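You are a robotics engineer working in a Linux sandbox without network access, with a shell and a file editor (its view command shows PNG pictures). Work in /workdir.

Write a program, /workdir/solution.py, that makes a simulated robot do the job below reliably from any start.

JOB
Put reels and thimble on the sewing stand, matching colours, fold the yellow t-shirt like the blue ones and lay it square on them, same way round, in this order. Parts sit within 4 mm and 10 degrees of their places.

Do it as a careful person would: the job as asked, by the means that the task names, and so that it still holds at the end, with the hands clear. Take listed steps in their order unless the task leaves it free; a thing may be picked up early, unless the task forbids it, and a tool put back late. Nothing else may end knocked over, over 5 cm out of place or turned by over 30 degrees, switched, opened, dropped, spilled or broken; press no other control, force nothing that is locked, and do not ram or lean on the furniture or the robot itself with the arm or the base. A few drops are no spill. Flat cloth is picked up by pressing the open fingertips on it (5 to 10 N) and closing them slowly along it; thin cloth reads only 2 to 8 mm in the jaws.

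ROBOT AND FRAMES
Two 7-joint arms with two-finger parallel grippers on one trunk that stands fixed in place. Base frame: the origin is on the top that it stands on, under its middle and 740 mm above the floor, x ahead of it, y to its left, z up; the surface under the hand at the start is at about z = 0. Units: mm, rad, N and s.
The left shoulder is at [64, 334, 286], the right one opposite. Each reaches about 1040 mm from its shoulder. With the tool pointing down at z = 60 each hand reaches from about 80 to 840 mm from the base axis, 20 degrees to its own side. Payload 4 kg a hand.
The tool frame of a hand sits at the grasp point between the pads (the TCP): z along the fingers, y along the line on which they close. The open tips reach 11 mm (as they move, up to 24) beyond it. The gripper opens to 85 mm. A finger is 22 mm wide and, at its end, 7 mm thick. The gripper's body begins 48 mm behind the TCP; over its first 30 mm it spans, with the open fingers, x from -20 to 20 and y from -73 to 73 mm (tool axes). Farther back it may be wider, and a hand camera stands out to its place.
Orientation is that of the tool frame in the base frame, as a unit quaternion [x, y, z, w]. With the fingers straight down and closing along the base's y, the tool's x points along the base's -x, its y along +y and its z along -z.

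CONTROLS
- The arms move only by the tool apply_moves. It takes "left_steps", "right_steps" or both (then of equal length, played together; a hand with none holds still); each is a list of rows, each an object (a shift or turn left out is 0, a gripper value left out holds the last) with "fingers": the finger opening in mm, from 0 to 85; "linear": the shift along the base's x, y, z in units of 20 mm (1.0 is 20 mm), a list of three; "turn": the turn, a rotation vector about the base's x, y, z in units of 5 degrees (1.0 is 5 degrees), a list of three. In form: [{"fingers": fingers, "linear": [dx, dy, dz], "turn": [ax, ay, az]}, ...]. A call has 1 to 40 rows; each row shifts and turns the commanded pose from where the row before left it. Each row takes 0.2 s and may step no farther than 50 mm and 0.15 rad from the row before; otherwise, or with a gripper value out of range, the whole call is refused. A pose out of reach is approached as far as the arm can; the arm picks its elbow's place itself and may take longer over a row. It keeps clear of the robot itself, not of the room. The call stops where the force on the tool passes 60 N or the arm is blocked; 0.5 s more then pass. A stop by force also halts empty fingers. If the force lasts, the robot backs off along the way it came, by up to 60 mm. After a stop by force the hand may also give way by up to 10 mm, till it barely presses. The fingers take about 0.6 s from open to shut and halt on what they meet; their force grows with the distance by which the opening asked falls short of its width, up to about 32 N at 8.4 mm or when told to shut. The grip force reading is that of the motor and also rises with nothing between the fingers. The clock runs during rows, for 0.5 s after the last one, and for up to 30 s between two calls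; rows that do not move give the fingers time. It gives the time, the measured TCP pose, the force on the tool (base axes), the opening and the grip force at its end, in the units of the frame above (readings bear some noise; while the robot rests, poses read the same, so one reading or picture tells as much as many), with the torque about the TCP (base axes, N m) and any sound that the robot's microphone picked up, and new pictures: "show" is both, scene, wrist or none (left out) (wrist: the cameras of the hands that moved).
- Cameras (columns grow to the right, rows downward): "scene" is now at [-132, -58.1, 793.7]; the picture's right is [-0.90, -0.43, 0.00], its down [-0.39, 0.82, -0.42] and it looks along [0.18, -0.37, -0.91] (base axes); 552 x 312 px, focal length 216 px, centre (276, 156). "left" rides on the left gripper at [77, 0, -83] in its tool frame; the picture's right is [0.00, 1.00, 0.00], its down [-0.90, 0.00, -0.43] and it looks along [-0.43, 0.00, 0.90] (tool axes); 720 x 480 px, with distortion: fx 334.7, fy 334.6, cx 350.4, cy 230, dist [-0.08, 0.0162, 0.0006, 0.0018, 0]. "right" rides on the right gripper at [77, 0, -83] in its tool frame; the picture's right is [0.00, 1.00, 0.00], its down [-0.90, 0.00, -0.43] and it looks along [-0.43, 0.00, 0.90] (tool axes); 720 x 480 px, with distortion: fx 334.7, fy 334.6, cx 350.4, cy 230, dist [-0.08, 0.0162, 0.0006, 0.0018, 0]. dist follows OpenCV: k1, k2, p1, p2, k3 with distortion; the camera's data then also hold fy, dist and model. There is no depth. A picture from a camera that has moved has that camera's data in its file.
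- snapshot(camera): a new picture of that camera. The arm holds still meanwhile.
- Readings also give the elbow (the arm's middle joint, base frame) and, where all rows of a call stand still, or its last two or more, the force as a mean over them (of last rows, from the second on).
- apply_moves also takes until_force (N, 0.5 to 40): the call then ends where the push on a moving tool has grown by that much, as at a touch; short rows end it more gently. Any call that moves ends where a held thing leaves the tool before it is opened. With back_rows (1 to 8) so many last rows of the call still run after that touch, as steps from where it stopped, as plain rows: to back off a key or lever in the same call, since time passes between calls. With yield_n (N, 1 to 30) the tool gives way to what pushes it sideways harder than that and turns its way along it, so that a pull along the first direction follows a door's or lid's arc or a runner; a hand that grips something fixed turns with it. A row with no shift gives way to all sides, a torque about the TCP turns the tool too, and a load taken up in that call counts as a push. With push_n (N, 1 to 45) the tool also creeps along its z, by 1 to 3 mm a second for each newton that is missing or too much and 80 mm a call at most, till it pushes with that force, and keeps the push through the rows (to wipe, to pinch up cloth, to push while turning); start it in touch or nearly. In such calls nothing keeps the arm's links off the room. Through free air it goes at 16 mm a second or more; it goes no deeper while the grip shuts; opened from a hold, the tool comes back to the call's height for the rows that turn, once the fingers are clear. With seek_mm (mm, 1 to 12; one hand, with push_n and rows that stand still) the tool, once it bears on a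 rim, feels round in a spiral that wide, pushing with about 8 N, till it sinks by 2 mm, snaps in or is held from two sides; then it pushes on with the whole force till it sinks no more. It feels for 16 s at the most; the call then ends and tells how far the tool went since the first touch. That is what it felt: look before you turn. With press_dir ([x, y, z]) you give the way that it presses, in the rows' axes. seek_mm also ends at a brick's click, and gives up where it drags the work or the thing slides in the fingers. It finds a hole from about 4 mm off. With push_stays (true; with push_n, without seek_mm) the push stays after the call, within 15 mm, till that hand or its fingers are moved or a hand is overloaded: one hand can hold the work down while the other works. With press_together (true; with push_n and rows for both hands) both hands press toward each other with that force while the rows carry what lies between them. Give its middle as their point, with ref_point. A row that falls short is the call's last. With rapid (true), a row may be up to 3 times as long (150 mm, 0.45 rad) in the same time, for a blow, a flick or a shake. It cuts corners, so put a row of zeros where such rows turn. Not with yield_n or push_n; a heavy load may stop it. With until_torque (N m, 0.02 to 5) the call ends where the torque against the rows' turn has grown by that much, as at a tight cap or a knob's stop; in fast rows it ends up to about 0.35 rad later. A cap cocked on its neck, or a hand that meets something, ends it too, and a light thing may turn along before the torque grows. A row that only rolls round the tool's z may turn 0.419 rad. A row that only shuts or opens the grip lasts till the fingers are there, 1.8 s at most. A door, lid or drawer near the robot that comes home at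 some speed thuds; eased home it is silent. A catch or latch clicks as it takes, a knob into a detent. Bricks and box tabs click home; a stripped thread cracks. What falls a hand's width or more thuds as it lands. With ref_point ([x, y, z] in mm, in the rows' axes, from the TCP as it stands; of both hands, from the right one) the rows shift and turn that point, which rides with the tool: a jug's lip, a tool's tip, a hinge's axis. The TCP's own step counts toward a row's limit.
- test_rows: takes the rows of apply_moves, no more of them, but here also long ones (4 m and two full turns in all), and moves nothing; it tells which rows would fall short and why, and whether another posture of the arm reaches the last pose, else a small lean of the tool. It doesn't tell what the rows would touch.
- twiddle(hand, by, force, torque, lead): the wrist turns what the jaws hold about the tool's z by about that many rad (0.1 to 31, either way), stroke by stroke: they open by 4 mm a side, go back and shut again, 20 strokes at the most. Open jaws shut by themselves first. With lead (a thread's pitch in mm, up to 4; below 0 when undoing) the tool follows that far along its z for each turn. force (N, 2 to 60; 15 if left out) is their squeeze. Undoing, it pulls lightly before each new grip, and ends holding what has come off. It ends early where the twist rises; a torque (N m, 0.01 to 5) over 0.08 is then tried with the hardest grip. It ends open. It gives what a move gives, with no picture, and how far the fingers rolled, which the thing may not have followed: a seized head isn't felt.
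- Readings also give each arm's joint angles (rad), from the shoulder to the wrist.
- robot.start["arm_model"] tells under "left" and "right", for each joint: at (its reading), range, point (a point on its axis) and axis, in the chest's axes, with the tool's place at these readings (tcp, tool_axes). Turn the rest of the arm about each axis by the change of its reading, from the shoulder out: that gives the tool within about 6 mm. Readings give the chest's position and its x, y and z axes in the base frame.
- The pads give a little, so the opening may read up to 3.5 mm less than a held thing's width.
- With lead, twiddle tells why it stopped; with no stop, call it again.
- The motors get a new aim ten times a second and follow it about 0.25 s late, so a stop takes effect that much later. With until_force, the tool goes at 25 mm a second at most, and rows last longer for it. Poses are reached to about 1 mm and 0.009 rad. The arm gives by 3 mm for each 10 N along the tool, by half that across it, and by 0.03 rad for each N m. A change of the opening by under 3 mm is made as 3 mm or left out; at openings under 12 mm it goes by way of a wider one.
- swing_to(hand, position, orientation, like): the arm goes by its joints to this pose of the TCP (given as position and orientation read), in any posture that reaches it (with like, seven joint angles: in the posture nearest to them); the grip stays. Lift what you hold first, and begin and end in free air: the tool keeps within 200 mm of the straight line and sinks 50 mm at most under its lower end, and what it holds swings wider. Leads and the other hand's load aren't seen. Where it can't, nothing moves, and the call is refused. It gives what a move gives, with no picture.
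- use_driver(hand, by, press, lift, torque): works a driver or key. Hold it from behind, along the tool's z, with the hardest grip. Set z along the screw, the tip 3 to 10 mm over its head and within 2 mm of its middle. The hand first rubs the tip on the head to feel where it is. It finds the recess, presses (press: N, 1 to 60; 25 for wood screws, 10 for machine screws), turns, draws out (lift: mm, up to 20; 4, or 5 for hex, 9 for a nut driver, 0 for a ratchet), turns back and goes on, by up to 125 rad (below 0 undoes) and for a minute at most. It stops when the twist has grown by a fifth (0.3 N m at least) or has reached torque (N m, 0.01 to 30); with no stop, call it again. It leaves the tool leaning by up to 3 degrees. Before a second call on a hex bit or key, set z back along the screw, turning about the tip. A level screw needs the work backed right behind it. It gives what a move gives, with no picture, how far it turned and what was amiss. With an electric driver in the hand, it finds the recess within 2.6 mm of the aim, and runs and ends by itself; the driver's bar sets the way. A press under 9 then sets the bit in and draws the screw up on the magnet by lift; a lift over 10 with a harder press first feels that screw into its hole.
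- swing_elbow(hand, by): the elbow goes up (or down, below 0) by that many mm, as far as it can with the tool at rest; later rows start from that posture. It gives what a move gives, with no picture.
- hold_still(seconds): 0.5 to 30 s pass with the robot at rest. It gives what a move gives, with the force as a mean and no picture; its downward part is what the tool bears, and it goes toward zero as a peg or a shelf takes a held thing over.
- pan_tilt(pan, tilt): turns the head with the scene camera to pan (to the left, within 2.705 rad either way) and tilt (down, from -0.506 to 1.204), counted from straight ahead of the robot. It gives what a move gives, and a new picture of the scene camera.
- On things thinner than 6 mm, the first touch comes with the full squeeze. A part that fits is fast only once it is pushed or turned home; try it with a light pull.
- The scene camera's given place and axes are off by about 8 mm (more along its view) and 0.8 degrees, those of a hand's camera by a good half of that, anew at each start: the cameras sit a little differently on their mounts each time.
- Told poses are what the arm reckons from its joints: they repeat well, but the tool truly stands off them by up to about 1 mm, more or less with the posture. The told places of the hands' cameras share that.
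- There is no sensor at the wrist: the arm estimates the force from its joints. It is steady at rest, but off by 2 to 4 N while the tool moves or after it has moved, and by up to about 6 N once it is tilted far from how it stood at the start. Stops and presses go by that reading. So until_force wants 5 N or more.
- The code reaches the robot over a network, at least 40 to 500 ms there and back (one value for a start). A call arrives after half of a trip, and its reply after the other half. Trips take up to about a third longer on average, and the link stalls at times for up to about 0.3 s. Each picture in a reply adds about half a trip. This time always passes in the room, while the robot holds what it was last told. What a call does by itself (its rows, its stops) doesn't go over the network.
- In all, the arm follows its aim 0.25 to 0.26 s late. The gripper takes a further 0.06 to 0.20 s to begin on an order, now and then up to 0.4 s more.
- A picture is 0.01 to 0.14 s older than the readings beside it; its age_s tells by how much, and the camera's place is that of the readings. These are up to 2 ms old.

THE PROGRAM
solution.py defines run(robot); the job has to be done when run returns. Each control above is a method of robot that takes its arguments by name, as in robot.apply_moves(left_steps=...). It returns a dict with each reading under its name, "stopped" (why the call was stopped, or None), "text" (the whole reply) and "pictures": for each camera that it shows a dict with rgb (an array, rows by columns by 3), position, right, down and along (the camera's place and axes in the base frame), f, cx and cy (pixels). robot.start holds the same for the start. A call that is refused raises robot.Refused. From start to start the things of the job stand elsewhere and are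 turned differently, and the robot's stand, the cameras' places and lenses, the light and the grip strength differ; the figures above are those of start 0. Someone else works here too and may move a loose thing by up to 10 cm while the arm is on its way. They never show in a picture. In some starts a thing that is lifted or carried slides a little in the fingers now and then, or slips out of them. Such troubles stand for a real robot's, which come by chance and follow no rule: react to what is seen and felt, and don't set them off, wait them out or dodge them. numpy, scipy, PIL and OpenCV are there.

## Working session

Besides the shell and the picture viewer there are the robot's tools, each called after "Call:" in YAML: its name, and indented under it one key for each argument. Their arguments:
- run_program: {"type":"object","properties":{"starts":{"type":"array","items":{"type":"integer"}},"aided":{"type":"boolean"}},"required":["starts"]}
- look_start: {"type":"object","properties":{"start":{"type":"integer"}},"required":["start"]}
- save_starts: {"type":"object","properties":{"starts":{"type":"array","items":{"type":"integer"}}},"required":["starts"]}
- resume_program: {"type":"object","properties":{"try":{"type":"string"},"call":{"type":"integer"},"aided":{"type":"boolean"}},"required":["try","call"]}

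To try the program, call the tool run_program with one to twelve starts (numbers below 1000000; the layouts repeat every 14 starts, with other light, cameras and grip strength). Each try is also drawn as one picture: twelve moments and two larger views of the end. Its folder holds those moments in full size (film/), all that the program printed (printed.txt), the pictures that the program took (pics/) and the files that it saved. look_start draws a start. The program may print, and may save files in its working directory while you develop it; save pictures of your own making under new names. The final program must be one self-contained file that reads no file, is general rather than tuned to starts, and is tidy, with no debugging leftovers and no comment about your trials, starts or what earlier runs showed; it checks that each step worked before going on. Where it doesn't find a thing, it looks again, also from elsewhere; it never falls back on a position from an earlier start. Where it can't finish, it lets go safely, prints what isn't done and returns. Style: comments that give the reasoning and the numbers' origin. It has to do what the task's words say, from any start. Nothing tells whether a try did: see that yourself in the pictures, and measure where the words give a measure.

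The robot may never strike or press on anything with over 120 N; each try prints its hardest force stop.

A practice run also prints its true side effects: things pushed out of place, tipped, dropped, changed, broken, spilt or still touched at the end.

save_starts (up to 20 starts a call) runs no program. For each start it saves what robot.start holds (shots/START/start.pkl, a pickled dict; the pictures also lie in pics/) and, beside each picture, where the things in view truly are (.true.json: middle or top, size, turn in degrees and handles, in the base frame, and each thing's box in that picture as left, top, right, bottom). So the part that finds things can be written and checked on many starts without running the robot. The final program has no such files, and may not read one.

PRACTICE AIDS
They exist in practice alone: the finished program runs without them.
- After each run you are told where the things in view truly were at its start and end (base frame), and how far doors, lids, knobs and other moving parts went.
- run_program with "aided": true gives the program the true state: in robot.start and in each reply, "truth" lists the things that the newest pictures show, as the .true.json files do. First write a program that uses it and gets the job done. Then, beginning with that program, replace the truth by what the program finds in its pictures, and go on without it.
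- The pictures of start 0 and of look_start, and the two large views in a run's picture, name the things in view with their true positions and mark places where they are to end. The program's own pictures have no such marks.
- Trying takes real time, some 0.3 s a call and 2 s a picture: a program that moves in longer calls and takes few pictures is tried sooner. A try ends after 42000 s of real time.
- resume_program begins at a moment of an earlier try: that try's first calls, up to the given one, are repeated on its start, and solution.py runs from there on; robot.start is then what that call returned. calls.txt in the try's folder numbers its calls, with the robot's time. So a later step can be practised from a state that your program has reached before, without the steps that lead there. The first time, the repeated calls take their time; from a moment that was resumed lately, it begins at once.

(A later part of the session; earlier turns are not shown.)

```bash
cd /workdir && cat exp/c5.py; cat src/y_run.py src/z_dev.py; grep -n -i -B12 -A6 "blocked\|STOP" runs/025_start33/log.txt | cut -c1-220 | head -120
```

```text
_run = run
def run(robot):
    LIMIT[0] = SECONDS
    n = int(os.getcwd().split('start')[-1]); k = STARTS.index(n); last = ['heap']; cycle = [0]; variant(k, 0); out = []
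    def wrap_(cls, name):
        def deco(g): f = getattr(cls, name); setattr(cls, name, lambda *a, **kw: g(f, *a, **kw))
        return deco
    @wrap_(Eyes, '__init__')
    def _(f, s, *a): globals()['EYES'] = s; f(s, *a)
    @wrap_(Sewing, 'run')
    def _(f, s, **kw): r = f(s, **kw); out.append(r); return r
    for name in [n for n in ('grab', 'spread', 'flatten', 'halve', 'finish', 'push') if hasattr(Folding, n)]:
        @wrap_(Folding, name)
        def _(f, *a, name=name, **kw):
            log('   STAGE', name, round(time.time() - T0), PRM if name in ('halve', 'finish') else ''); last[0] = name; out.append(name[:2] + str(round((time.time() - T0) / 60)))
            try: return f(*a, **kw)
            except Trouble as e: last[0] = 'after'; out.append('!' + str(e)[:40]); raise
    @wrap_(Folding, 'look')
    def _(f, s):
        SPY.tag = last[0]; SPY.extra['brink'] = s.brink
        try: return f(s)
        finally: SPY.tag = ''; SPY.shirt()
    @wrap_(Folding, 'neat')
    def _(f, s):
        SPY.tag = 'end'; r = f(s); SPY.shirt(); SPY.tag = 'aside'; out.append('NEAT' if r else 'untidy')
        with suppress(Trouble):
            for a in ASIDES: s.scene.look_at(placed((0, -95, 55), s.pile), 0.8, 300, [a])
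        if r and PAT:
            with suppress(Trouble):
                b = s.body; z0 = SPY.truth['yellow t-shirt']['top_z']; log('   STAGE pat')
                opts = [[Key(placed((x, y, 105), s.pile), leaning(s.pile[2] + a), 60, LEVEL, finger_reach(60)) for x, y in ((-66, -150), (-66, -60), (66, -60), (66, -150))] for a in (0, np.pi)]
                _, h, keys = cheapest((sum(grip_cost(b, h, k) for k in keys), h, keys) for h in HANDS for keys in opts)
                b.make_way(h, keys); b.travel(h, keys[0]._replace(p=keys[0].p + 50 * UP))
                for key in keys:
                    b.move({h: key}); b.shift({h: -66 * UP}, step=5, until_force=12); b.shift({h: (key.p - b.position(h, key.reach))[2] * UP}, step=22)
                SPY.tag = 'end'; r = f(s); SPY.shirt(); SPY.tag = 'aside'; out.append(f"pat {z0}>{SPY.truth['yellow t-shirt']['top_z']} {r}")
                for a in ASIDES: s.scene.look_at(placed((0, -95, 55), s.pile), 0.8, 300, [a])
        SPY.tag = ''; cycle[0] += 1; variant(k, cycle[0]); return r and (not AGAIN or n % 14 in (5, 10) or time.time() - T0 > SECONDS - 3000)
    try: _run(Spy(robot))
    except TimeUp: out.append('TimeUp')
    except Exception: out.append(traceback.format_exc()[-500:])
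    finally: print(k, round(SPY.t), round(time.time() - T0), *out)
def variant(k, c):
    pass
SECONDS, AGAIN, ASIDES, PAT = 8400, True, (-1.0, 1.2), True
STARTS = [33, 52, 35, 64, 53, 28, 43, 31, 46, 51, 68, 69]


# ---------------------------------------------------------------- the job

def run(robot):
    scene = Scene(robot)
    parts, folded = [*THREADS, "thimble"], False
    try:
        sewing = Sewing(scene, scene.body.persist(scene.explore))
        parts = sewing.run()
        if sewing.stand:
            scene.body.room.things["stand"] = [(*sewing.stand.middle[:2], 72, 80)]  # cloth keeps a wider berth than fingers
        folded = Folding(scene).run()
        parts = sewing.run(doubt=True)  # the shirt may have brushed the stand
    except (Trouble, robot.Refused) as trouble:
        print("Stopped:", trouble)
    if parts:
        print("Not on the stand:", ", ".join(name if name == "thimble" else name + " reel" for name in parts))
    if not folded:
        print("The yellow t-shirt does not lie folded on the pile.")


# ================= development only
import os, time, json, builtins, pickle, traceback
np.set_printoptions(precision=1, suppress=True, linewidth=160)
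_LOG = []
def log(*a):
    if not os.path.exists('.link'): return builtins.print(*a)
    if not _LOG: _LOG.append(open('log.txt', 'w'))
    builtins.print(*a, file=_LOG[0], flush=True)
T0 = time.time(); LIMIT = [1e9]
class TimeUp(BaseException): pass
class Spy:
    def __init__(s, robot):
        s._r = robot; s.start = robot.start; s.Refused = robot.Refused; s.n = 0; s.k = 0; s.truth = {}; s.t = robot.start.get('time_s', 0); s.tag = ''; s.st = {}; s.extra = {}
        if 'left_position' not in s.start: s.start = dict(s.start, **{k: v for k, v in robot.hold_still(seconds=0.5).items() if k != 'pictures'})
        if 'arm_model' not in s.start: s.start = dict(s.start, arm_model=ARM_MODEL)
        s.note(s.start); globals()['SPY'] = s
    def note(s, r):
        s.st.update({k: v for k, v in r.items() if k.startswith(('left_', 'right_', 'head'))})
        for t in r.get('truth', []):
            if t['name'] == 'folded blue t-shirt' and t['centre'][2] < 20: continue
            s.truth[t['name']] = t
    def shirt(s):
        t = s.truth.get('yellow t-shirt')
        if t: log('   SHIRT', np.int_(t['own_corners']).tolist(), np.int_(t['neck']).tolist(), t['lies_open'], t['top_z'])
        return t
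    def __getattr__(s, name):
        def f(**kw):
            t = time.time(); s.n += 1
            if t - T0 > LIMIT[0]: raise TimeUp()
            try: r = getattr(s._r, name)(**kw)
            except s.Refused as e:
                log(f'#{s.n} {name} REFUSED', e); raise
            s.note(r); who = [f.name for f in traceback.extract_stack()[:-1] if f.name not in ('call', 'play', 'move', 'shift', 'grip', 'snap', 'travel', 'look', '<listcomp>', '<dictcomp>', '<lambda>')][-1]
            hs = [h for h in HANDS if h + '_steps' in kw or kw.get('hand') == h]
            extra = [l[:170] for l in r['text'].split('\n') if not l.startswith(('time_s', 'left_', 'right_', 'chest', 'head', 'taken', 'stopped')) and 'joints allow' not in l]
            if 'time_s' in r:
                n = len(kw.get(hs[0] + '_steps', [])) if hs else ''
                log(f"#{s.n} {who}{'' if name == 'apply_moves' else ':' + name} {n} t{r['time_s']:.0f} +{r['time_s'] - s.t:.1f} r{time.time() - t:.0f}",
                    *[f"{h[0]}:{np.round(r[h + '_position']).astype(int).tolist()} w{r[h + '_grip_width']} F{r[h + '_ft_force']} q{np.round(r[h + '_joint angles'], 1).tolist()}".replace(', ', ',') for h in hs],
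                    (r['stopped'] or '').replace('the force on the tool changed by as much as was asked', 'TOUCH').split('; the commanded')[0][:150], extra or '')
                s.t = r['time_s']
            for cam, pic in r['pictures'].items():
                s.k += 1; nm = f'v{s.k:03d}_{cam}_{s.tag or who}'
                cv2.imwrite(nm + '.png', pic['rgb'][..., ::-1]); log(f'#{s.n} pic', nm)
                json.dump(dict(cam={k: (v.tolist() if hasattr(v, 'tolist') else v) for k, v in pic.items() if k != 'rgb'}, truth=s.truth, call=s.n, st=s.st, **s.extra, **({'fix': {h: EYES.fix[h].tolist() for h in HANDS}} if 'EYES' in globals() else {})), open(nm + '.json', 'w'))
            return r
        return f
ARM_MODEL = {'left': {'at': [0.83671, 0.64839, 0.11659, 0.72867, -0.07138, 1.76732, 2.38377], 'range': [[-3.05433, 3.05433], [-2.19911, 2.19911], [-3.05433, 3.05433], [0.03491, 2.53073], [-3.05433, 3.05433], [-2.04204, 2.04204], [-3.05433, 3.05433]], 'point': [[60.0, 330.0, -128.3], [64.0, 333.6, 0.0], [153.8, 243.5, 167.7], [234.6, 144.5, 335.0], [378.8, -0.6, 375.2], [454.2, -72.2, 395.9], [454.1, -72.3, 228.4]], 'axis': [[0.0, 0.0, -1.0], [0.7425, 0.6699, 0.0], [0.4045, -0.4484, 0.7971], [0.6754, 0.7341, 0.0702], [0.7124, -0.6741, 0.1952], [0.6872, 0.7264, 0.0002], [0.0001, 0.0002, -1.0]], 'slides': [False, False, False, False, False, False, False], 'tcp': [454.1, -72.2, 86.4], 'tool_axes': [[-1.0, -0.0001, -0.0001], [-0.0001, 1.0, 0.0002], [0.0001, 0.0002, -1.0]]}, 'right': {'at': [-1.35577, 0.4105, 0.31556, 1.40848, -0.12531, 1.34355, -1.46398], 'range': [[-3.05433, 3.05433], [-2.19911, 2.19911], [-3.05433, 3.05433], [0.03491, 2.53073], [-3.05433, 3.05433], [-2.04204, 2.04204], [-3.05433, 3.05433]], 'point': [[60.0, -330.0, -128.3], [54.7, -331.1, 0.0], [66.4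, -414.5, 192.9], [90.6, -497.0, 385.1], [75.7, -699.4, 337.1], [65.1, -802.1, 313.2], [64.9, -801.9, 145.7]], 'axis': [[0.0, 0.0, 1.0], [0.977, 0.2133, 0.0], [-0.0851, 0.3899, -0.9169], [0.9895, -0.0752, -0.1238], [0.1019, 0.9688, 0.2261], [0.9946, -0.1041, -0.0022], [0.0021, -0.001, 1.0]], 'slides': [False, False, False, False, False, False, False], 'tcp': [64.6, -801.8, 3.7], 'tool_axes': [[-1.0, -0.0025, 0.0021], [-0.0025, 1.0, 0.001], [-0.0021, 0.001, -1.0]]}}
def PEEK(tag):
    if os.path.exists('.link'):
        old, SPY.tag = SPY.tag, tag; SPY.snapshot(camera='scene'); SPY.tag = old; SPY.shirt()
104-   PUSH left 55 [ 0.1 -1.  -0. ] [np.float64(0.0), np.float64(0.02), np.float64(0.02), np.float64(0.02), np.float64(0.0)]
105-#80 push 5 t202 +3.5 r3 l:[186,719,140] w85.2 F[0.6,1.2,0.7] q[-1.3,0.8,0.2,1.4,-0.2,1.5,3.0]  
106-#81 push 28 t209 +7.4 r6 l:[192,665,139] w85.2 F[-1.1,1.5,-0.6] q[-1.5,0.7,-0.2,1.6,-0.1,1.4,2.7]  
107-#82 look_from 6 t211 +2.4 r3 l:[230,617,358] w85.2 F[1.1,1.4,0.3] q[-1.4,0.3,-0.3,1.4,-0.0,1.8,2.6]  
108-#82 pic v023_left_look_from
109-   PILE [122.7 510.7 101.3] 0.61
110-   PUSH left 29 [ 1.   0.2 -0. ] [np.float64(8.82), np.float64(0.57), np.float64(1.65), np.float64(0.89), np.float64(4.32)]
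111-#83 push 8 t216 +4.9 r3 l:[16,720,266] w85.2 F[0.0,0.2,-0.1] q[-1.9,0.5,-0.0,1.4,-0.3,1.6,2.6]  
112-#84 push 7 t219 +2.4 r2 l:[74,502,136] w85.2 F[0.4,-0.1,-0.7] q[-2.5,0.6,0.1,2.4,-0.7,1.0,3.0]  
113-#85 push 32 t226 +7.6 r7 l:[102,509,114] w85.2 F[0.5,-1.9,-2.2] q[-3.1,0.8,-1.0,2.5,-0.1,0.5,2.1]  ['left hand out of reach, approached as far as the arm can: row 26 (row 26: joint 1, 4 at its end (1 is at the should
114-#86 raise_elbow:swing_elbow 0 t228 +1.3 r1 l:[102,508,114] w85.2 F[0.3,-1.3,-2.1] q[-3.0,0.7,-0.9,2.5,-0.2,0.5,2.1]  ['left hand out of reach, approached as far as the arm can: row 1']
115-#87 raise_elbow:swing_elbow 0 t229 +1.3 r1 l:[102,509,114] w85.2 F[0.3,-1.4,-2.1] q[-3.0,0.7,-0.9,2.5,-0.2,0.5,2.1]  ['left hand out of reach, approached as far as the arm can: row 1']
116:#88 push 16 t234 +5.4 r4 l:[123,509,19] w85.2 F[-0.6,0.0,-0.1] q[-2.9,1.2,-0.6,2.4,-0.0,0.3,2.3] stopped in row 16 (left hand): the arm was blocked (upper arm on something outside) ['the left upper arm leant on somet
117:#89 raise_elbow:swing_elbow 0 t238 +3.4 r3 l:[123,509,19] w85.2 F[-0.6,-1.4,-1.3] q[-2.7,1.1,-0.4,2.4,-0.6,0.4,2.9]  ['left hand out of reach, approached as far as the arm can: row 1', 'the left upper arm leant on so
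118:#90 look_from 10 t241 +3.6 r3 l:[70,692,178] w85.2 F[-0.9,0.3,-0.1] q[-2.1,0.7,-0.4,1.6,-0.2,1.4,2.3]  ['hardest press of base, trunk or arm so far: 120 N', 'stops so far: 1']
119:#91 look_from 9 t245 +3.4 r3 l:[256,604,365] w85.2 F[0.3,-0.2,1.1] q[-1.6,0.3,-0.7,1.4,0.0,1.7,2.4]  ['hardest press of base, trunk or arm so far: 120 N', 'stops so far: 1']
120-#91 pic v024_left_look_from
121-   PILE [158.2 520.   97.7] 0.68
122:   TROUBLE stopped in row 16 (left hand): the arm was blocked (upper arm on something outside); the commanded pose is now the measured one
123:#92 put_down 1 t248 +3.8 r3 l:[257,602,366] w30.0 F[-0.5,0.1,0.7] q[-1.6,0.3,-0.7,1.4,0.0,1.7,2.4] r:[-46,-153,162] w30.4 F[0.8,-2.6,0.4] q[2.5,0.2,0.0,2.2,0.3,1.0,-2.6]  ['hardest press of base, trunk or arm so far:
124:#93 let_go 1 t250 +1.0 r1 l:[257,602,366] w30.0 F[-0.5,0.0,0.6] q[-1.6,0.3,-0.7,1.4,0.0,1.7,2.4] r:[-46,-153,162] w30.4 F[0.8,-2.7,0.4] q[2.5,0.2,0.0,2.2,0.3,1.0,-2.6]  ['hardest press of base, trunk or arm so far: 1
125:#94 let_go 3 t251 +1.4 r1 l:[258,618,443] w29.6 F[0.1,-0.4,0.2] q[-1.5,0.4,-0.7,1.1,0.0,2.0,2.4] r:[-64,-153,238] w30.4 F[1.2,-3.1,0.2] q[2.5,0.1,-0.0,2.1,0.2,1.3,-2.6]  ['hardest press of base, trunk or arm so far: 
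126:#95 unjam 2 t252 +1.5 r1 l:[266,632,452] w30.0 F[-0.8,0.6,0.9] q[-1.4,0.4,-0.5,1.0,0.0,2.1,2.4]  ['left hand out of reach, approached as far as the arm can: row 1 (row 1: joint 6 at its end (1 is at the shoulder); sh
127:#96 unjam:swing_to 0 t260 +8.0 r6 l:[508,375,380] w30.0 F[-0.3,-1.4,0.4] q[-0.1,0.3,0.0,1.2,0.0,1.6,0.0]  ['hardest press of base, trunk or arm so far: 120 N', 'stops so far: 1']
128:#97 look_from 14 t264 +4.1 r4 l:[268,596,366] w85.2 F[-0.4,-0.9,0.7] q[-1.0,0.2,0.0,1.4,-0.1,1.7,2.6]  ['hardest press of base, trunk or arm so far: 120 N', 'stops so far: 1']
129-#97 pic v025_left_look_from
130-   PILE [158.6 519.2  98.1] 0.68
131-   STAGE push 338 
132:#98 overlook 19 t271 +6.6 r7 l:[307,307,380] w85.2 F[0.1,2.1,2.6] q[0.3,0.2,0.2,1.5,-0.0,1.9,-0.0] r:[308,28,380] w85.2 F[-1.0,-0.4,0.2] q[1.3,0.3,0.5,1.3,-0.1,1.6,-0.8]  ['hardest press of base, trunk or arm so far:
133-#98 pic v026_right_push
134-#98 pic v027_left_push
135-   SHIRT [[214, 95, 2], [233, 122, 1], [202, 234, 1], [245, 82, 1]] [183, 117, 30] 0.21 107.0
136-   STAGE grab 346 
137:#99 approach 6 t274 +2.5 r2 r:[224,99,177] w45.2 F[0.8,-1.5,0.4] q[1.5,0.5,0.4,1.7,-0.2,1.0,-1.0]  ['hardest press of base, trunk or arm so far: 120 N', 'stops so far: 1']
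138:#100 grab 3 t275 +1.6 r11 r:[226,99,67] w45.2 F[-0.1,-0.5,1.7] q[1.4,0.7,0.4,1.8,-0.3,0.7,-0.9]  ['hardest press of base, trunk or arm so far: 120 N', 'stops so far: 1']
139:#101 grab 11 t278 +2.8 r60 r:[226,104,42] w36.4 F[0.7,-0.7,6.6] q[1.4,0.7,0.3,1.8,-0.4,0.6,-0.9] stopped in row 10 (right hand): TOUCH ['hardest press of base, trunk or arm so far: 120 N', 'stops so far: 1']
140:#102 grab 1 t284 +5.8 r132 r:[226,102,40] w2.8 F[1.4,-1.5,3.4] q[1.4,0.7,0.3,1.8,-0.4,0.6,-0.9]  ['hardest press of base, trunk or arm so far: 120 N', 'stops so far: 1']
141:#103 trail 6 t286 +2.1 r40 l:[267,193,256] w85.2 F[0.1,1.0,2.5] q[0.6,0.2,0.0,1.9,-0.0,1.5,-0.6] r:[239,-42,256] w2.4 F[-0.9,-1.3,0.4] q[1.4,0.2,0.5,1.8,-0.1,1.3,-0.9]  ['hardest press of base, trunk or arm so far: 1
142:#104 trail 19 t292 +5.9 r81 l:[291,116,236] w85.2 F[0.5,1.3,2.1] q[0.7,0.2,-0.0,1.9,0.0,1.2,-0.8] r:[244,-271,186] w2.4 F[-0.3,-0.9,-0.8] q[0.8,0.2,0.6,2.2,-0.1,1.2,-0.1]  ['hardest press of base, trunk or arm so far
143-#104 pic v028_right_trail
144-#104 pic v029_left_trail
145:#105 pinch 6 t294 +2.5 r35 l:[169,40,57] w30.0 F[0.3,0.4,0.8] q[1.2,0.5,-0.0,2.3,0.1,0.4,-1.5]  ['hardest press of base, trunk or arm so far: 120 N', 'stops so far: 1']
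146:#106 pinch 12 t299 +4.3 r86 l:[170,39,34] w3.6 F[0.4,1.1,0.9] q[1.2,0.6,-0.0,2.3,0.1,0.3,-1.5]  ['hardest press of base, trunk or arm so far: 120 N', 'stops so far: 1']
147-   STAGE spread 795 
148:#107 trail 8 t302 +3.3 r56 l:[239,33,347] w3.6 F[0.2,0.3,-0.1] q[0.9,0.2,-0.1,1.5,0.0,1.6,-1.0] r:[268,-201,255] w2.4 F[1.0,-0.9,-1.4] q[1.0,0.2,0.6,1.9,-0.1,1.5,-0.4]  ['hardest press of base, trunk or arm so far: 1
149:#108 trail 13 t305 +3.2 r48 l:[238,-157,514] w3.6 F[0.8,0.6,-0.1] q[1.0,0.2,-0.2,1.0,-0.2,1.5,-1.1] r:[290,-408,330] w84.8 F[0.3,-2.1,-1.1] q[0.9,0.2,0.8,1.9,0.4,1.6,-0.2]  ['left hand out of reach, approached as far
150:#109 raise_elbow:swing_elbow 0 t306 +1.1 r15 r:[290,-408,330] w84.8 F[0.3,-2.2,-1.1] q[0.9,0.2,0.8,1.9,0.4,1.6,-0.2]  ['right hand out of reach, approached as far as the arm can: row 1', 'hardest press of base, trunk
151:#110 trail 11 t309 +2.5 r36 l:[238,-160,517] w3.6 F[1.1,1.5,0.3] q[1.0,0.2,-0.2,1.0,-0.2,1.5,-1.1] r:[290,-414,331] w84.8 F[1.4,-1.4,-1.4] q[0.8,0.2,0.7,1.9,0.4,1.6,-0.2]  ['left hand out of reach, approached as far 
152-   TROUBLE the right hand did not get where it should
153:#111 put_down 1 t310 +1.5 r18 r:[290,-414,331] w29.6 F[1.4,-1.4,-1.3] q[0.8,0.2,0.7,1.9,0.4,1.6,-0.2]  ['hardest press of base, trunk or arm so far: 120 N', 'stops so far: 1']
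154:#112 unjam 2 t311 +1.2 r15 r:[336,-467,383] w29.6 F[0.6,-2.1,-0.3] q[0.6,0.3,0.7,1.6,0.5,1.7,0.0]  ['hardest press of base, trunk or arm so far: 120 N', 'stops so far: 1']
155:#113 unjam:swing_to 0 t314 +2.9 r32 r:[508,-375,380] w29.6 F[0.7,-1.8,0.0] q[-0.1,0.3,0.0,1.2,-0.0,1.6,0.0]  ['hardest press of base, trunk or arm so far: 120 N', 'stops so far: 1']
156:#114 unjam 2 t316 +1.2 r14 l:[220,-173,568] w3.6 F[-0.6,2.4,0.5] q[1.0,0.3,-0.2,0.7,-0.1,1.7,-1.2]  ['hardest press of base, trunk or arm so far: 120 N', 'stops so far: 1']
157:#115 unjam:swing_to 0 t320 +4.6 r50 l:[507,376,380] w3.6 F[0.6,-0.2,-0.2] q[-0.1,0.3,0.0,1.2,-0.0,1.6,0.0]  ['hardest press of base, trunk or arm so far: 120 N', 'stops so far: 1']
158:#116 persist 15 t324 +4.3 r65 l:[237,116,70] w3.6 F[-0.1,-1.0,0.2] q[0.8,0.4,-0.1,2.4,0.2,0.4,-1.0] r:[238,-123,301] w29.6 F[2.3,-1.9,-0.6] q[0.6,0.2,-0.3,1.7,0.0,1.6,-0.9]  ['hardest press of base, trunk or arm so f
159:#117 let_go 1 t326 +1.6 r29 l:[238,116,70] w30.4 F[0.0,-0.9,0.1] q[0.8,0.4,-0.1,2.4,0.2,0.4,-1.0] r:[238,-123,301] w29.6 F[2.4,-1.8,-0.5] q[0.6,0.2,-0.3,1.7,0.0,1.6,-0.9]  ['hardest press of base, trunk or arm so far
160:#118 let_go 3 t327 +1.4 r18 l:[237,116,150] w30.4 F[0.8,-1.2,-0.4] q[0.7,0.2,-0.2,2.3,0.1,0.7,-0.9] r:[250,-109,377] w29.6 F[1.6,-1.9,0.0] q[0.6,0.2,-0.3,1.4,0.0,1.9,-0.9]  ['hardest press of base, trunk or arm so fa
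161:#119 overlook 7 t330 +2.3 r9 l:[320,136,381] w85.2 F[0.6,-0.6,1.7] q[0.5,0.2,-0.1,1.4,0.0,1.8,-0.7] r:[320,-144,380] w85.2 F[-0.8,-0.7,-0.4] q[0.4,0.2,-0.2,1.4,0.0,1.8,-0.7]  ['hardest press of base, trunk or arm so 
162-#119 pic v030_right_after
163-#119 pic v031_left_after
164:#120 overlook 4 t332 +2.8 r4 l:[353,285,380] w85.2 F[0.3,0.8,1.8] q[0.1,0.2,0.0,1.4,-0.0,1.9,-0.1] r:[351,6,381] w85.2 F[0.0,-0.8,0.4] q[0.7,0.3,-0.3,1.2,0.1,1.6,-0.9]  ['hardest press of base, trunk or arm so far: 1
165-#120 pic v032_right_after
166-#120 pic v033_left_after
167:#121 overlook 4 t336 +3.0 r3 l:[492,362,380] w85.2 F[0.9,-0.7,0.5] q[-0.0,0.3,0.1,1.3,-0.0,1.6,0.1] r:[493,82,382] w85.2 F[-0.3,-2.0,-0.5] q[0.7,0.8,-0.2,0.4,0.2,2.0,-0.8]  ['hardest press of base, trunk or arm so fa
168-#121 pic v034_right_after
169-#121 pic v035_left_after
170:#122 make_way 7 t339 +3.2 r2 r:[489,-198,380] w85.2 F[0.3,-1.4,-1.1] q[0.1,0.3,-0.3,1.2,0.1,1.6,-0.1]  ['hardest press of base, trunk or arm so far: 120 N', 'stops so far: 1']
171:#123 look_from 8 t342 +3.2 r3 l:[550,176,133] w85.2 F[0.7,1.5,1.2] q[0.3,0.9,0.0,1.0,-0.1,1.6,-0.2]  ['hardest press of base, trunk or arm so far: 120 N', 'stops so far: 1']
172-#123 pic v036_left_after
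173-   SHIRT [[418, 202, -124], [313, 170, 3], [241, 154, 36], [396, 118, -124]] [271, 144, 2] 0.24 71.0
174-   STAGE grab 1215 
175:#124 approach 8 t346 +3.6 r3 l:[229,84,176] w45.2 F[1.5,0.1,1.2] q[0.7,0.2,-0.1,2.1,-0.1,0.9,-0.8]  ['hardest press of base, trunk or arm so far: 120 N', 'stops so far: 1']
176:#125 grab 3 t347 +1.5 r8 l:[226,86,66] w45.2 F[0.2,-0.9,2.1] q[0.9,0.4,-0.1,2.3,0.1,0.4,-1.0]  ['hardest press of base, trunk or arm so far: 120 N', 'stops so far: 1']
177:#126 grab 11 t350 +2.9 r52 l:[226,85,32] w44.4 F[-0.1,0.3,4.0] q[1.0,0.5,-0.0,2.3,0.1,0.3,-1.1] stopped in row 10 (left hand): TOUCH ['hardest press of base, trunk or arm so far: 120 N', 'stops so far: 1']
178:#127 grab 1 t352 +2.0 r54 l:[226,86,34] w8.0 F[-0.5,1.7,9.7] q[0.9,0.5,-0.0,2.3,0.1,0.3,-1.0]  ['hardest press of base, trunk or arm so far: 120 N', 'stops so far: 1']
179:#128 trail 6 t355 +2.9 r68 l:[239,35,254] w7.2 F[0.8,-0.6,-0.4] q[0.9,0.2,-0.1,1.8,0.0,1.2,-1.0] r:[269,-200,255] w85.2 F[0.2,-1.3,-0.4] q[0.3,0.2,-0.3,1.9,0.0,1.4,-0.6]  ['hardest press of base, trunk or arm so far:
180:#129 trail 19 t360 +5.5 r116 l:[243,264,185] w6.8 F[1.2,0.1,1.3] q[0.4,0.2,0.1,2.1,-0.0,1.2,-0.3] r:[290,-122,237] w85.2 F[-0.4,-0.4,0.7] q[0.5,0.2,-0.3,1.9,0.1,1.2,-0.8]  ['hardest press of base, trunk or arm so far
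181-#129 pic v037_right_trail
182-#129 pic v038_left_trail
183:#130 pinch 6 t364 +3.2 r74 r:[265,-12,57] w29.6 F[-0.3,-1.2,-1.1] q[0.8,0.6,-0.2,2.1,0.3,0.5,-1.2]  ['hardest press of base, trunk or arm so far: 120 N', 'stops so far: 1']
184:#131 pinch 12 t367 +3.6 r104 r:[265,-12,34] w1.6 F[0.3,-1.1,0.5] q[0.8,0.6,-0.2,2.1,0.3,0.5,-1.2]  ['hardest press of base, trunk or arm so far: 120 N', 'stops so far: 1']
185-   STAGE spread 1695 
186:#132 trail 8 t370 +2.5 r69 l:[269,193,256] w6.8 F[0.3,0.6,1.4] q[0.6,0.2,0.0,1.9,-0.0,1.5,-0.6] r:[239,-41,346] w1.6 F[0.9,-0.7,-0.8] q[0.7,0.2,-0.4,1.5,0.1,1.6,-1.1]  ['hardest press of base, trunk or arm so far: 12
187:#133 trail 22 t376 +6.3 r75 l:[288,116,236] w85.2 F[0.4,0.1,1.0] q[0.7,0.2,-0.0,1.9,-0.0,1.2,-0.7] r:[243,-272,186] w1.6 F[0.0,-1.7,-1.0] q[0.2,0.2,-0.1,2.1,0.0,1.2,-0.3]  ['hardest press of base, trunk or arm so far
188-#133 pic v039_right_trail
189-#133 pic v040_left_trail
190:#134 pinch 7 t379 +3.5 r41 l:[140,160,54] w29.6 F[-0.1,2.2,3.4] q[0.4,0.6,-0.1,2.4,-0.6,0.6,-0.2]  ['hardest press of base, trunk or arm so far: 120 N', 'stops so far: 1']
191:#135 pinch 12 t383 +3.8 r54 l:[140,159,37] w2.0 F[1.6,1.9,2.1] q[0.4,0.7,-0.1,2.4,-0.6,0.5,-0.2]  ['hardest press of base, trunk or arm so far: 120 N', 'stops so far: 1']
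192:#136 spread 8 t386 +2.5 r31 l:[245,209,344] w2.0 F[0.8,0.0,1.4] q[0.6,0.2,0.0,1.7,0.0,1.9,-0.6] r:[246,-215,344] w1.6 F[0.7,-0.3,-1.1] q[0.4,0.2,-0.2,1.7,0.0,1.9,-0.6]  ['hardest press of base, trunk or arm so far: 1
193:#137 stretch 16 t390 +4.0 r44 l:[245,272,344] w2.4 F[0.7,-3.1,3.1] q[0.5,0.2,0.1,1.7,0.1,1.8,-0.4] r:[246,-278,344] w1.6 F[1.3,0.9,-1.8] q[0.3,0.2,-0.1,1.7,0.1,1.8,-0.4]  ['hardest press of base, trunk or arm so far:
194-   LENGTH 560
195-   SITE [105.   69.6  69.7  17.1  42.4  65.2  96.5  78.5  49.8  27.1   9.5  18.3  41.2  72.1  61.1  32.1  12.7  10.4  10.1  26.6  56.1] 9.6 [132.5 186.5  68.    0.  267.8   0.    0. ]
196:#138 lay 10 t394 +4.3 r42 l:[512,456,373] w2.4 F[0.9,-2.0,1.6] q[-0.1,0.4,0.3,1.2,-0.1,1.6,0.4] r:[512,-82,372] w1.6 F[0.5,0.4,-0.7] q[0.4,0.5,-0.2,1.0,0.1,1.7,-0.6]  ['hardest press of base, trunk or arm so far: 120
197-#139 pic v041_scene_hang
198-   SHIRT [[519, -82, 348], [466, 148, 175], [519, 455, 352], [510, 87, 56]] [526, 324, 162] 0.18 361.0
199:#140 lay 19 t399 +5.4 r51 l:[136,458,83] w2.0 F[1.0,0.3,1.1] q[-0.7,0.4,0.4,2.4,-0.2,0.7,1.3] r:[133,-81,85] w1.6 F[0.4,-0.3,-1.7] q[1.1,0.3,-0.3,2.4,0.2,0.4,-1.5]  ['hardest press of base, trunk or arm so far: 120 N
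200-#141 pic v042_scene_laid
201-   SHIRT [[140, -81, 61], [255, 139, 2], [139, 451, 62], [409, 69, 4]] [317, 315, 2] 0.64 70.0
202:#142 let_go 1 t401 +1.8 r14 l:[136,458,83] w30.4 F[0.1,1.7,1.1] q[-0.7,0.4,0.4,2.4,-0.2,0.7,1.3] r:[133,-81,85] w29.6 F[0.2,-1.2,-1.4] q[1.1,0.3,-0.3,2.4,0.2,0.4,-1.5]  ['hardest press of base, trunk or arm so far: 1
203:#143 let_go 3 t403 +1.4 r1 l:[144,474,159] w30.0 F[-0.6,1.1,0.7] q[-0.6,0.2,0.5,2.3,-0.1,1.0,1.2] r:[132,-82,165] w29.6 F[-0.5,-0.7,0.9] q[1.0,0.1,-0.3,2.3,0.1,0.7,-1.3]  ['hardest press of base, trunk or arm so far:
204:#144 overlook 8 t406 +3.3 r4 l:[358,327,382] w85.2 F[-0.1,1.6,0.9] q[0.1,0.2,0.2,1.4,-0.1,1.9,0.1] r:[359,46,381] w85.2 F[-0.6,-0.9,0.6] q[0.8,0.4,-0.2,1.1,0.1,1.6,-1.0]  ['hardest press of base, trunk or arm so far:
205-#144 pic v043_right_spread
206-#144 pic v044_left_spread
207:#145 make_way 7 t409 +3.0 r2 r:[490,-198,380] w85.2 F[0.7,-0.6,-0.2] q[0.2,0.3,-0.2,1.2,0.0,1.6,-0.0]  ['hardest press of base, trunk or arm so far: 120 N', 'stops so far: 1']
208:#146 look_from 9 t412 +2.7 r3 l:[549,92,131] w85.2 F[0.2,1.9,2.3] q[0.4,1.0,0.1,0.9,-0.2,1.7,-0.3]  ['hardest press of base, trunk or arm so far: 120 N', 'stops so far: 1']
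209-#146 pic v045_left_spread
210-   SHIRT [[108, -62, 5], [256, 144, 2], [125, 460, 8], [408, 69, 5]] [325, 316, 2] 0.7 24.0
211-   HALVED 0.41 217.0 18.0
212-   COLLAR [322.8 316.3 306.9] 1.55 0.001; [328.7 306.7 306.6] 0.99 -0.003; [163.  433.8 334.6] 0.57 0.001; [101.3 179.   96.3] 0.57 -0.002; [113.4 269.6  76.8] 0.56 -0.005;
213-   STAGE flatten 2137 
214-   CUFFS -1 {'left': [-233, -84], 'right': [233, -115]}
215-   CHOSEN 5.4 0.58
216:#147 take 10 t418 +6.7 r4 l:[456,189,154] w30.0 F[0.4,-0.1,1.2] q[0.3,0.6,-0.2,1.6,0.1,1.2,0.8] r:[464,-141,339] w29.6 F[0.6,-1.8,1.0] q[0.3,0.3,-0.2,1.4,0.1,1.5,-0.1]  ['hardest press of base, trunk or arm so far: 1
217:#148 take 10 t421 +2.9 r2 l:[363,291,175] w30.0 F[0.5,-0.1,0.3] q[-0.3,0.3,-0.5,2.1,0.2,0.9,2.2] r:[438,-87,298] w29.6 F[0.9,-1.9,0.4] q[0.4,0.4,-0.3,1.5,0.1,1.3,-0.1]  ['hardest press of base, trunk or arm so far: 1
218:#149 take 9 t424 +3.3 r2 l:[127,453,214] w30.0 F[0.8,2.9,1.9] q[-0.7,0.3,-0.3,2.2,0.3,1.4,2.8] r:[372,60,216] w29.6 F[0.4,-1.1,-0.6] q[0.7,0.5,-0.3,1.4,0.1,1.2,-0.4]  ['hardest press of base, trunk or arm so far: 120
219:#150 pinch 10 t428 +3.9 r3 l:[125,454,194] w30.0 F[1.4,2.3,2.0] q[-0.6,0.2,-0.1,2.2,0.3,1.3,1.5] r:[371,60,196] w29.6 F[0.4,-0.4,0.0] q[0.7,0.6,-0.3,1.5,0.2,1.1,-0.4]  ['hardest press of base, trunk or arm so far: 12
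220:#151 pinch 9 t431 +2.7 r2 l:[123,455,176] w30.0 F[0.9,2.5,2.7] q[-0.5,0.2,0.1,2.3,0.2,1.2,0.4] r:[371,60,178] w29.6 F[0.6,-1.1,1.3] q[0.7,0.6,-0.3,1.5,0.2,1.1,-0.5]  ['hardest press of base, trunk or arm so far: 120 
221:#152 pinch 9 t434 +2.6 r2 l:[122,456,158] w30.0 F[0.7,2.1,3.1] q[-0.4,0.3,0.4,2.3,0.1,1.0,-0.7] r:[371,60,160] w29.6 F[0.3,-0.9,-0.4] q[0.7,0.6,-0.3,1.5,0.2,1.0,-0.5]  ['hardest press of base, trunk or arm so far: 12
222:#153 pinch 9 t436 +2.6 r2 l:[120,456,140] w30.0 F[0.7,2.3,2.4] q[-0.3,0.3,0.7,2.4,0.0,0.9,-1.7] r:[371,60,142] w29.6 F[0.4,-2.2,1.9] q[0.7,0.6,-0.3,1.6,0.2,1.0,-0.5]  ['hardest press of base, trunk or arm so far: 120
223:#154 pinch 9 t439 +2.8 r2 l:[119,456,55] w30.0 F[-0.1,1.4,1.7] q[-0.3,0.7,0.7,2.5,-0.3,0.6,-2.3] r:[372,60,58] w29.6 F[1.4,-0.8,1.6] q[0.7,0.8,-0.2,1.6,0.2,0.8,-0.5]  ['hardest press of base, trunk or arm so far: 120
```

```bash
cd /workdir && cat src/g_outline.py; cat src/a_base.py | sed -n 1,108p
```

```text
# ---------------------------------------------------------------- seeing the shirts

# A shirt's frame has its origin at the back of the neck, x across and y toward the collar.
# All sizes are measured in pictures.  Outlines run clockwise.
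SHIRT_LENGTH, SHIRT_HALF = 405.0, 158.0     # from the neck to the hem, and to the side
FOLD_LENGTH, FOLD_HALF = 201.0, 89.0        # the same for a folded blue shirt


def mirrored(*half):
    """An outline from the points on its side of positive x."""
    half = np.array([at(p) for p in half])
    return np.vstack([half[::-1] * (-1, 1, 1), half])


COLLAR = mirrored((0.5, 1), (30, 4), (52, 11), (62, 2), (FOLD_HALF, -10))
FOLDED = np.vstack([COLLAR, -mirrored((FOLD_HALF, FOLD_LENGTH), (FOLD_HALF, 25))])
SLEEVE = np.array([at(p) for p in ((FOLD_HALF, -10), (150, -37), (252, -96), (202, -176), (165, -169), (167, -240))])


class Patch:
    """The largest piece of cloth of one colour, as it looks from above."""

    def __init__(self, views, middle, kind, z=4.0, brink=np.inf):
        self.views, self.plan = views, Plan(views, middle, 400, z=z, brink=brink)
        mask = self.plan.patch(self.plan.kinds & kind > 0)
        self.area = mask.sum() * self.plan.cell ** 2
        if self.area < 4000:
            raise Trouble("a shirt is not to be seen")
        cells = np.where(mask, ndimage.distance_transform_edt(mask) - 0.5, 0.5 - ndimage.distance_transform_edt(~mask))
        self.depths = np.float32(cells * self.plan.cell)
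        self.rim = self.plan.contour(mask)
        self.middle = (self.rim.min(0) + self.rim.max(0)) / 2

    def depth(self, points):
        """How far inside the outline points are."""
        return sample(self.depths, self.plan.cells(points))

    def inner(self, depth):
        return self.plan.points[self.depths > depth]

    def fit(self, corners, poses, slack):
        """Which share of an edge lies within about `slack` mm of the outline, and runs along it."""
        points, along = outline(corners, 7, closed=False)
        inner, outer = (self.depth(placed(points + d * np.cross(along, UP), poses)) for d in (3, -3))
        return (np.exp(-((inner + outer) / 2 / slack) ** 2) * np.clip((inner - outer) / 6, 0, 1) ** 2).mean(-1)

    def matches(self, score, slack, yaws=(0, 2 * np.pi)):
        """The frames, with their origins on the outline, that score best, and their scores; the best comes first."""
        poses = np.array([(*p[:2], yaw) for p in self.rim[::len(self.rim) // 300 + 1] for yaw in np.arange(*yaws, 0.08)])
        seeds = peaks(poses, score(poses, 1.8 * slack), -1, 25)[:6]
        return sorted((climb(lambda trials: score(trials, slack), seed, (7, 7, 0.08)) for seed in seeds), key=lambda fit: -fit[1])

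    def collar(self, yaws=(0, 2 * np.pi)):
        """The shirt's frame, and the face that shows there: 1 is the front, -1 the back, 0 no collar."""
        def score(poses, slack):
            # The collar's ends stand out like two horns, which chance edges lack.
            horns = (self.depth(placed(mirrored((51, 5)), poses)).min(-1)
                     - self.depth(placed(mirrored((15, 5), (69, 5)), poses)).max(-1))
            sleeves = [[self.fit((edge * (side, 1, 1))[::side], poses, 2.2 * slack)
                        for edge in (SLEEVE[:3], SLEEVE[2:4], SLEEVE[3:])] for side in (1, -1)]
            return self.fit(COLLAR, poses, slack) + 0.05 * np.clip(horns, -2, 6) + np.cbrt(np.prod(sleeves, 1)).max(0)

        fits = self.matches(score, 4, yaws)
        lines = [self.neckline(pose)[0] if value > 0.55 else 0 for pose, value in fits]
        log('   COLLAR', *[f'{p * (1, 1, 57.3)} {v:.2f} {n:.3f};' for (p, v), n in zip(fits, lines) if v > 0.55 or v == fits[0][1]])
        if max(lines) > 0.025:
            return fits[np.argmax(lines)][0], 1
        # Chance edges score up to 0.86.
        return fits[0][0], int(fits[0][1] > 0.87) * (1 if lines[0] > 0.009 else -1)

    def neckline(self, pose, play=6):
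        """How dark the best U-shaped line under the neck is (0.04 on a smooth front, 0.004 at most on the back),
        and the x of its middle, which is looked for within `play` mm."""
        points = placed(np.dstack([*np.meshgrid(np.arange(-100, 101), np.arange(20, -91, -1)), np.full((111, 201), self.plan.z)]), pose)
        view, = nearest_views(self.views, points.mean((0, 1)))
        light = cv2.GaussianBlur(sample(view.colour, view.project(points))[..., 2], (0, 0), 1.0)
        sag, skew, half, power = combinations(np.arange(42, 68, 1.5), np.arange(-12, 13, 3), (57, 61, 65), (2.2, 2.7, 3.3)).T[..., None]
        t = np.linspace(-0.88, 0.88, 45)
        curves = np.stack([100 + t * half + skew * (1 - t * t), 20 + sag * (1 - np.abs(t) ** power)], -1)
        across = unit(np.gradient(curves, axis=1))[..., ::-1] * (-4, 4)

        def darkness(lines):
            valley = np.minimum(sample(light, lines + across), sample(light, lines - across)) - sample(light, lines)
            return np.clip(valley, -0.06, 0.06).mean(1).max()

        return max((darkness(curves + (x, 0)), x) for x in np.arange(-play, play + 1, 1.5))

    def span(self, pose, xs):
        """The y of the upper and of the lower edge at each x of a shirt's frame."""
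        ys = np.arange(450.0, -450, -1)
        inside = self.depth(placed(combinations(xs, ys, [0]).reshape(len(xs), -1, 3), pose)) > 0
        return ys[inside.argmax(1)], ys[-1 - inside[:, ::-1].argmax(1)]

    def cuff(self, pose, side, free):
        """The free point next to a sleeve's upper corner, or None if there is none beyond the shoulder."""
        points = self.inner(8)
        points = points[(self.depth(points) < 11) & free(points)]
        x, y, _ = seen_from(points, pose).T
        ways = np.where((side * x > 135) & (y > -190), np.hypot(side * x - 290, y + 60), np.inf)
        return at(points[ways.argmin()]) if np.isfinite(ways).any() else None

    def sleeve(self, free):
        """A guess at a sleeve.  Laid down by its diagonal, the shirt runs to a point at the hem, while at
        the other end a sleeve sticks out away from the robot."""
        rim, points = self.rim[::4], self.inner(8)
        first, last = rim[list(np.unravel_index(norm(rim[:, None] - rim).argmax(), (len(rim),) * 2))]
        along = (points - (first + last) / 2) @ unit(last - first)
        along *= np.sign(along[np.abs(along) > norm(last - first) / 2 - 110].sum() + 1e-9)
        return at(points[np.argmax(along + 0.8 * points[:, 0] + 1000 * free(points))])

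    def far_end(self, length):
        """The frame of the body's end that faces away from the robot, from so much of both sides, and its score."""
        edge = -mirrored((SHIRT_HALF, 0), (SHIRT_HALF, -length))
        return self.matches(lambda *trial: np.cbrt(np.prod([self.fit(edge[k:k + 2], *trial) for k in range(3)], 0)), 9, (0.7, 2.5))[0]

    def waist(self):
        """If the body lies flat: the hem's frame, and in it the hem's two ends, set 20 mm in."""
        pose, value = self.far_end(180)
        log('   HEM', pose * (1, 1, 57.3), round(value, 2), self.area)
        if value < 0.55 or self.depth(placed(combinations((-115, 0, 115), (25, 120, 215, 260), [0]), pose)).min() < 0:
            return None
        spots = []
        for side in (-1, 1):
            hem, edge = self.depth(placed([[(side * 130, 12, 0)] * 5, [(side * 140, y, 0) for y in range(150, 200, 10)]], pose))
            spots.append((side * (140 + np.median(edge) - 20), 12 - hem[0], 0))
        return pose, np.array(spots)

    def halved(self):
        """The shirt's frame, if it lies front up with a straight fold at the right length from the neck."""
        xs, (pose, value) = np.arange(-120, 121, 10), self.far_end(30)
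        slope, offset = np.polyfit(xs, self.span(pose, xs)[1], 1)
        pose = vec(*placed((0, offset, 0), pose)[:2], pose[2] + slope)
        tops, fold = self.span(pose, xs)
        length = tops[np.abs(xs) < 25].min()
        if np.abs(fold).max() > 10 or not 190 < length < 219:
            log('   HALVED', round(value, 2), length, np.abs(fold).max())
            return None
        # The hem may peep out a little beyond the neck.
        darkness, x = max(self.neckline(vec(*placed((0, length - peep, 0), pose)[:2], pose[2]), 24) for peep in (0, 8))
        log('   HALVED', round(value, 2), length, np.abs(fold).max(), round(darkness, 3), x)
        return vec(*placed((x, length, 0), pose)[:2], pose[2]) if darkness * value > 0.019 else None

    def flaws(self, pile):
        """By how much the outline misses each rule for a neat fold on the pile, as a share of what is allowed."""
        rim = seen_from(self.rim, pile)[:, :2]
        off = rim - rim.mean(0)
        edges = np.array([[np.median(rim[sign * off[:, k] > np.abs(off[:, 1 - k]), k]) for k in (0, 1)] for sign in (-1, 1)])
        errors = edges - ((-FOLD_HALF, -FOLD_LENGTH), (FOLD_HALF, 2))
        necks = placed(combinations([edges[:, 0].mean()], edges[1, 1] + (-16, -8, 0), [0]), pile)
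        lines = [self.neckline(vec(*neck[:2], pile[2]), 15)[0] for neck in necks]
        log('   EDGES', errors.ravel(), np.abs(edges - (rim.min(0), rim.max(0))).ravel(), np.array(lines) * 1000)
        # The job allows 25 mm and, for what sticks out, 15 mm; a fifth is kept for the error of measuring.
        return {"edges": np.abs(errors).max() / 20, "size": np.abs(errors[1] - errors[0]).max() / 20,
                "sticking out": np.abs(edges - (rim.min(0), rim.max(0) - (0, 10))).max() / 12,
                "corners": (1 - self.area / np.prod(edges[1] - edges[0])) / 0.07, "collar": 0.018 / max(*lines, 1e-3),
                "pile moved": np.count_nonzero(self.plan.kinds[self.depths < -12] == BLUE) * self.plan.cell ** 2 / 2800}
from collections import namedtuple
from contextlib import suppress
from copy import copy

import cv2
import numpy as np
from scipy import ndimage
from scipy.optimize import least_squares, linear_sum_assignment
from scipy.spatial import cKDTree
from scipy.spatial.transform import Rotation as Rot

HANDS = ("left", "right")
OTHER = {"left": "right", "right": "left"}
SIDE = {"left": 1, "right": -1}
X, Y, UP = np.eye(3)


class Trouble(Exception):
    """A step did not work out; the caller looks again and starts it anew."""


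# ---------------------------------------------------------------- geometry

def vec(*values):
    return np.array(values, float)


def norm(v):
    return np.linalg.norm(v, axis=-1)


def unit(v):
    v = np.asarray(v, float)
    return v / (norm(v)[..., None] + 1e-12)


def at(p, z=0.0):
    """The point over or under p at height z."""
    return vec(p[0], p[1], z)


def wrap(angle):
    return (angle + np.pi) % (2 * np.pi) - np.pi


def bearing(v):
    return np.arctan2(v[1], v[0])


def toward(angle):
    return vec(np.cos(angle), np.sin(angle), 0)


def pointing(yaw, pitch):
    return np.stack([np.cos(yaw) * np.cos(pitch), np.sin(yaw) * np.cos(pitch), np.sin(pitch)], -1)


def turn(axis, angle):
    return Rot.from_rotvec(unit(axis) * angle).as_matrix()


def turn_between(first, second):
    """Rotation vector, in base axes, that takes one orientation to another."""
    return Rot.from_matrix(second @ first.T).as_rotvec()


def tool_axes(fingers, camera):
    """Orientation with the fingers along one direction and the camera to the side of another."""
    z = unit(fingers)
    x = unit(camera - z * (z @ camera))
    return np.stack([x, np.cross(z, x), z], 1)


def ring(radius, z=0.0, count=12):
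    angles = np.arange(count) * 2 * np.pi / count
    return np.stack([radius * np.cos(angles), radius * np.sin(angles), np.full(count, z, float)], 1)


def combinations(*ranges):
    """One row for each way to take a value from every range."""
    return np.stack(np.meshgrid(*ranges, indexing="ij"), -1).reshape(-1, len(ranges)).astype(float)


def placed(points, poses):
    """The points of a thing that stands at (x, y, yaw); for many poses, one set for each."""
    points, poses = np.asarray(points, float), np.asarray(poses, float)
    x, y, yaw = (poses[..., k].reshape(poses.shape[:-1] + (1,) * (points.ndim - 1)) for k in range(3))
    u, v, w = np.moveaxis(points, -1, 0)
    return np.stack([x + u * np.cos(yaw) - v * np.sin(yaw), y + u * np.sin(yaw) + v * np.cos(yaw), w + 0 * x], -1)


def seen_from(points, pose):
    """The reverse of placed: points in the frame of a thing that stands at (x, y, yaw)."""
    return (points - at(pose)) @ turn(UP, pose[2])


def cheapest(options):
    return min(options, key=lambda option: option[0])


def climb(score, start, spans, rounds=4):
    """The best of ever finer grids about `start`, and its score."""
    steps = combinations(*[(0, -0.5, 0.5, -1, 1) if span else (0,) for span in spans]) * spans
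    for k in range(rounds):
        trials = start + steps * 0.45 ** k
        values = score(trials)
        start = trials[values.argmax()]
    return start, values.max()
```

```bash
cd /workdir && for n in 33 35 64 52 53 28 43 31 46 51 68 69; do echo "== $n"; grep -n "TROUBLE\|PUSH" runs/025_start$n/log.txt | cut -c1-200; done; sed -n 96,103p runs/025_start33/log.txt | cut -c1-160
```

```text
== 33
104:   PUSH left 55 [ 0.1 -1.  -0. ] [np.float64(0.0), np.float64(0.02), np.float64(0.02), np.float64(0.02), np.float64(0.0)]
110:   PUSH left 29 [ 1.   0.2 -0. ] [np.float64(8.82), np.float64(0.57), np.float64(1.65), np.float64(0.89), np.float64(4.32)]
122:   TROUBLE stopped in row 16 (left hand): the arm was blocked (upper arm on something outside); the commanded pose is now the measured one
152:   TROUBLE the right hand did not get where it should
235:   TROUBLE stopped in row 20 (left hand): the force on the tool passed its limit at 64 N (the readings are from after the stop); the commanded pose is now the measured one
== 35
87:   TROUBLE the thimble part is not where it was
363:   TROUBLE stopped in row 10 (left hand): the force on the tool passed its limit at 92 N (the readings are from after the stop); the commanded pose is now the measured one
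403:   TROUBLE stopped in row 15 (left hand): the force on the tool passed its limit at 78 N (the readings are from after the stop); the commanded pose is now the measured one
442:   TROUBLE stopped in row 18 (left hand): the arm was blocked (hand on something outside); the commanded pose is now the measured one
== 64
118:   TROUBLE the right elbow went up on the far side of its shoulder
== 52
103:   PUSH left 180 [ 0.9 -0.4 -0. ] [np.float64(0.0), np.float64(0.0), np.float64(0.13), np.float64(0.07), np.float64(0.0)]
110:   PUSH right 30 [0.3 1.  0. ] [np.float64(0.0), np.float64(0.03), np.float64(0.0), np.float64(0.01), np.float64(0.0)]
== 53
== 28
74:   TROUBLE the white part is not where it was
== 43
== 31
38:   TROUBLE the green part is not where it was
== 46
== 51
== 68
== 69
#76 let_go 3 t180 +1.6 r1 l:[56,-158,140] w31.2 F[0.1,0.4,-0.9] q[1.5,0.6,-0.2,1.6,0.1,0.9,0.3]  
#77 make_way 14 t185 +5.0 r4 l:[490,196,379] w31.2 F[0.6,-0.4,1.0] q[0.6,0.3,0.4,1.2,-0.1,1.6,0.1]  
#78 look_from 23 t194 +8.7 r8 r:[-46,-154,162] w85.2 F[1.6,-3.5,0.5] q[2.5,0.2,0.0,2.2,0.3,1.0,-2.6]  
#78 pic v021_right_look_from
#79 look_from 13 t198 +4.5 r5 l:[171,676,357] w85.2 F[-0.2,0.1,-0.1] q[-1.1,0.4,0.5,1.3,-0.3,1.8,2.4]  
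#79 pic v022_left_look_from
   PILE [105.3 568.7  98.6] 0.57
   STAGE push 275 
```

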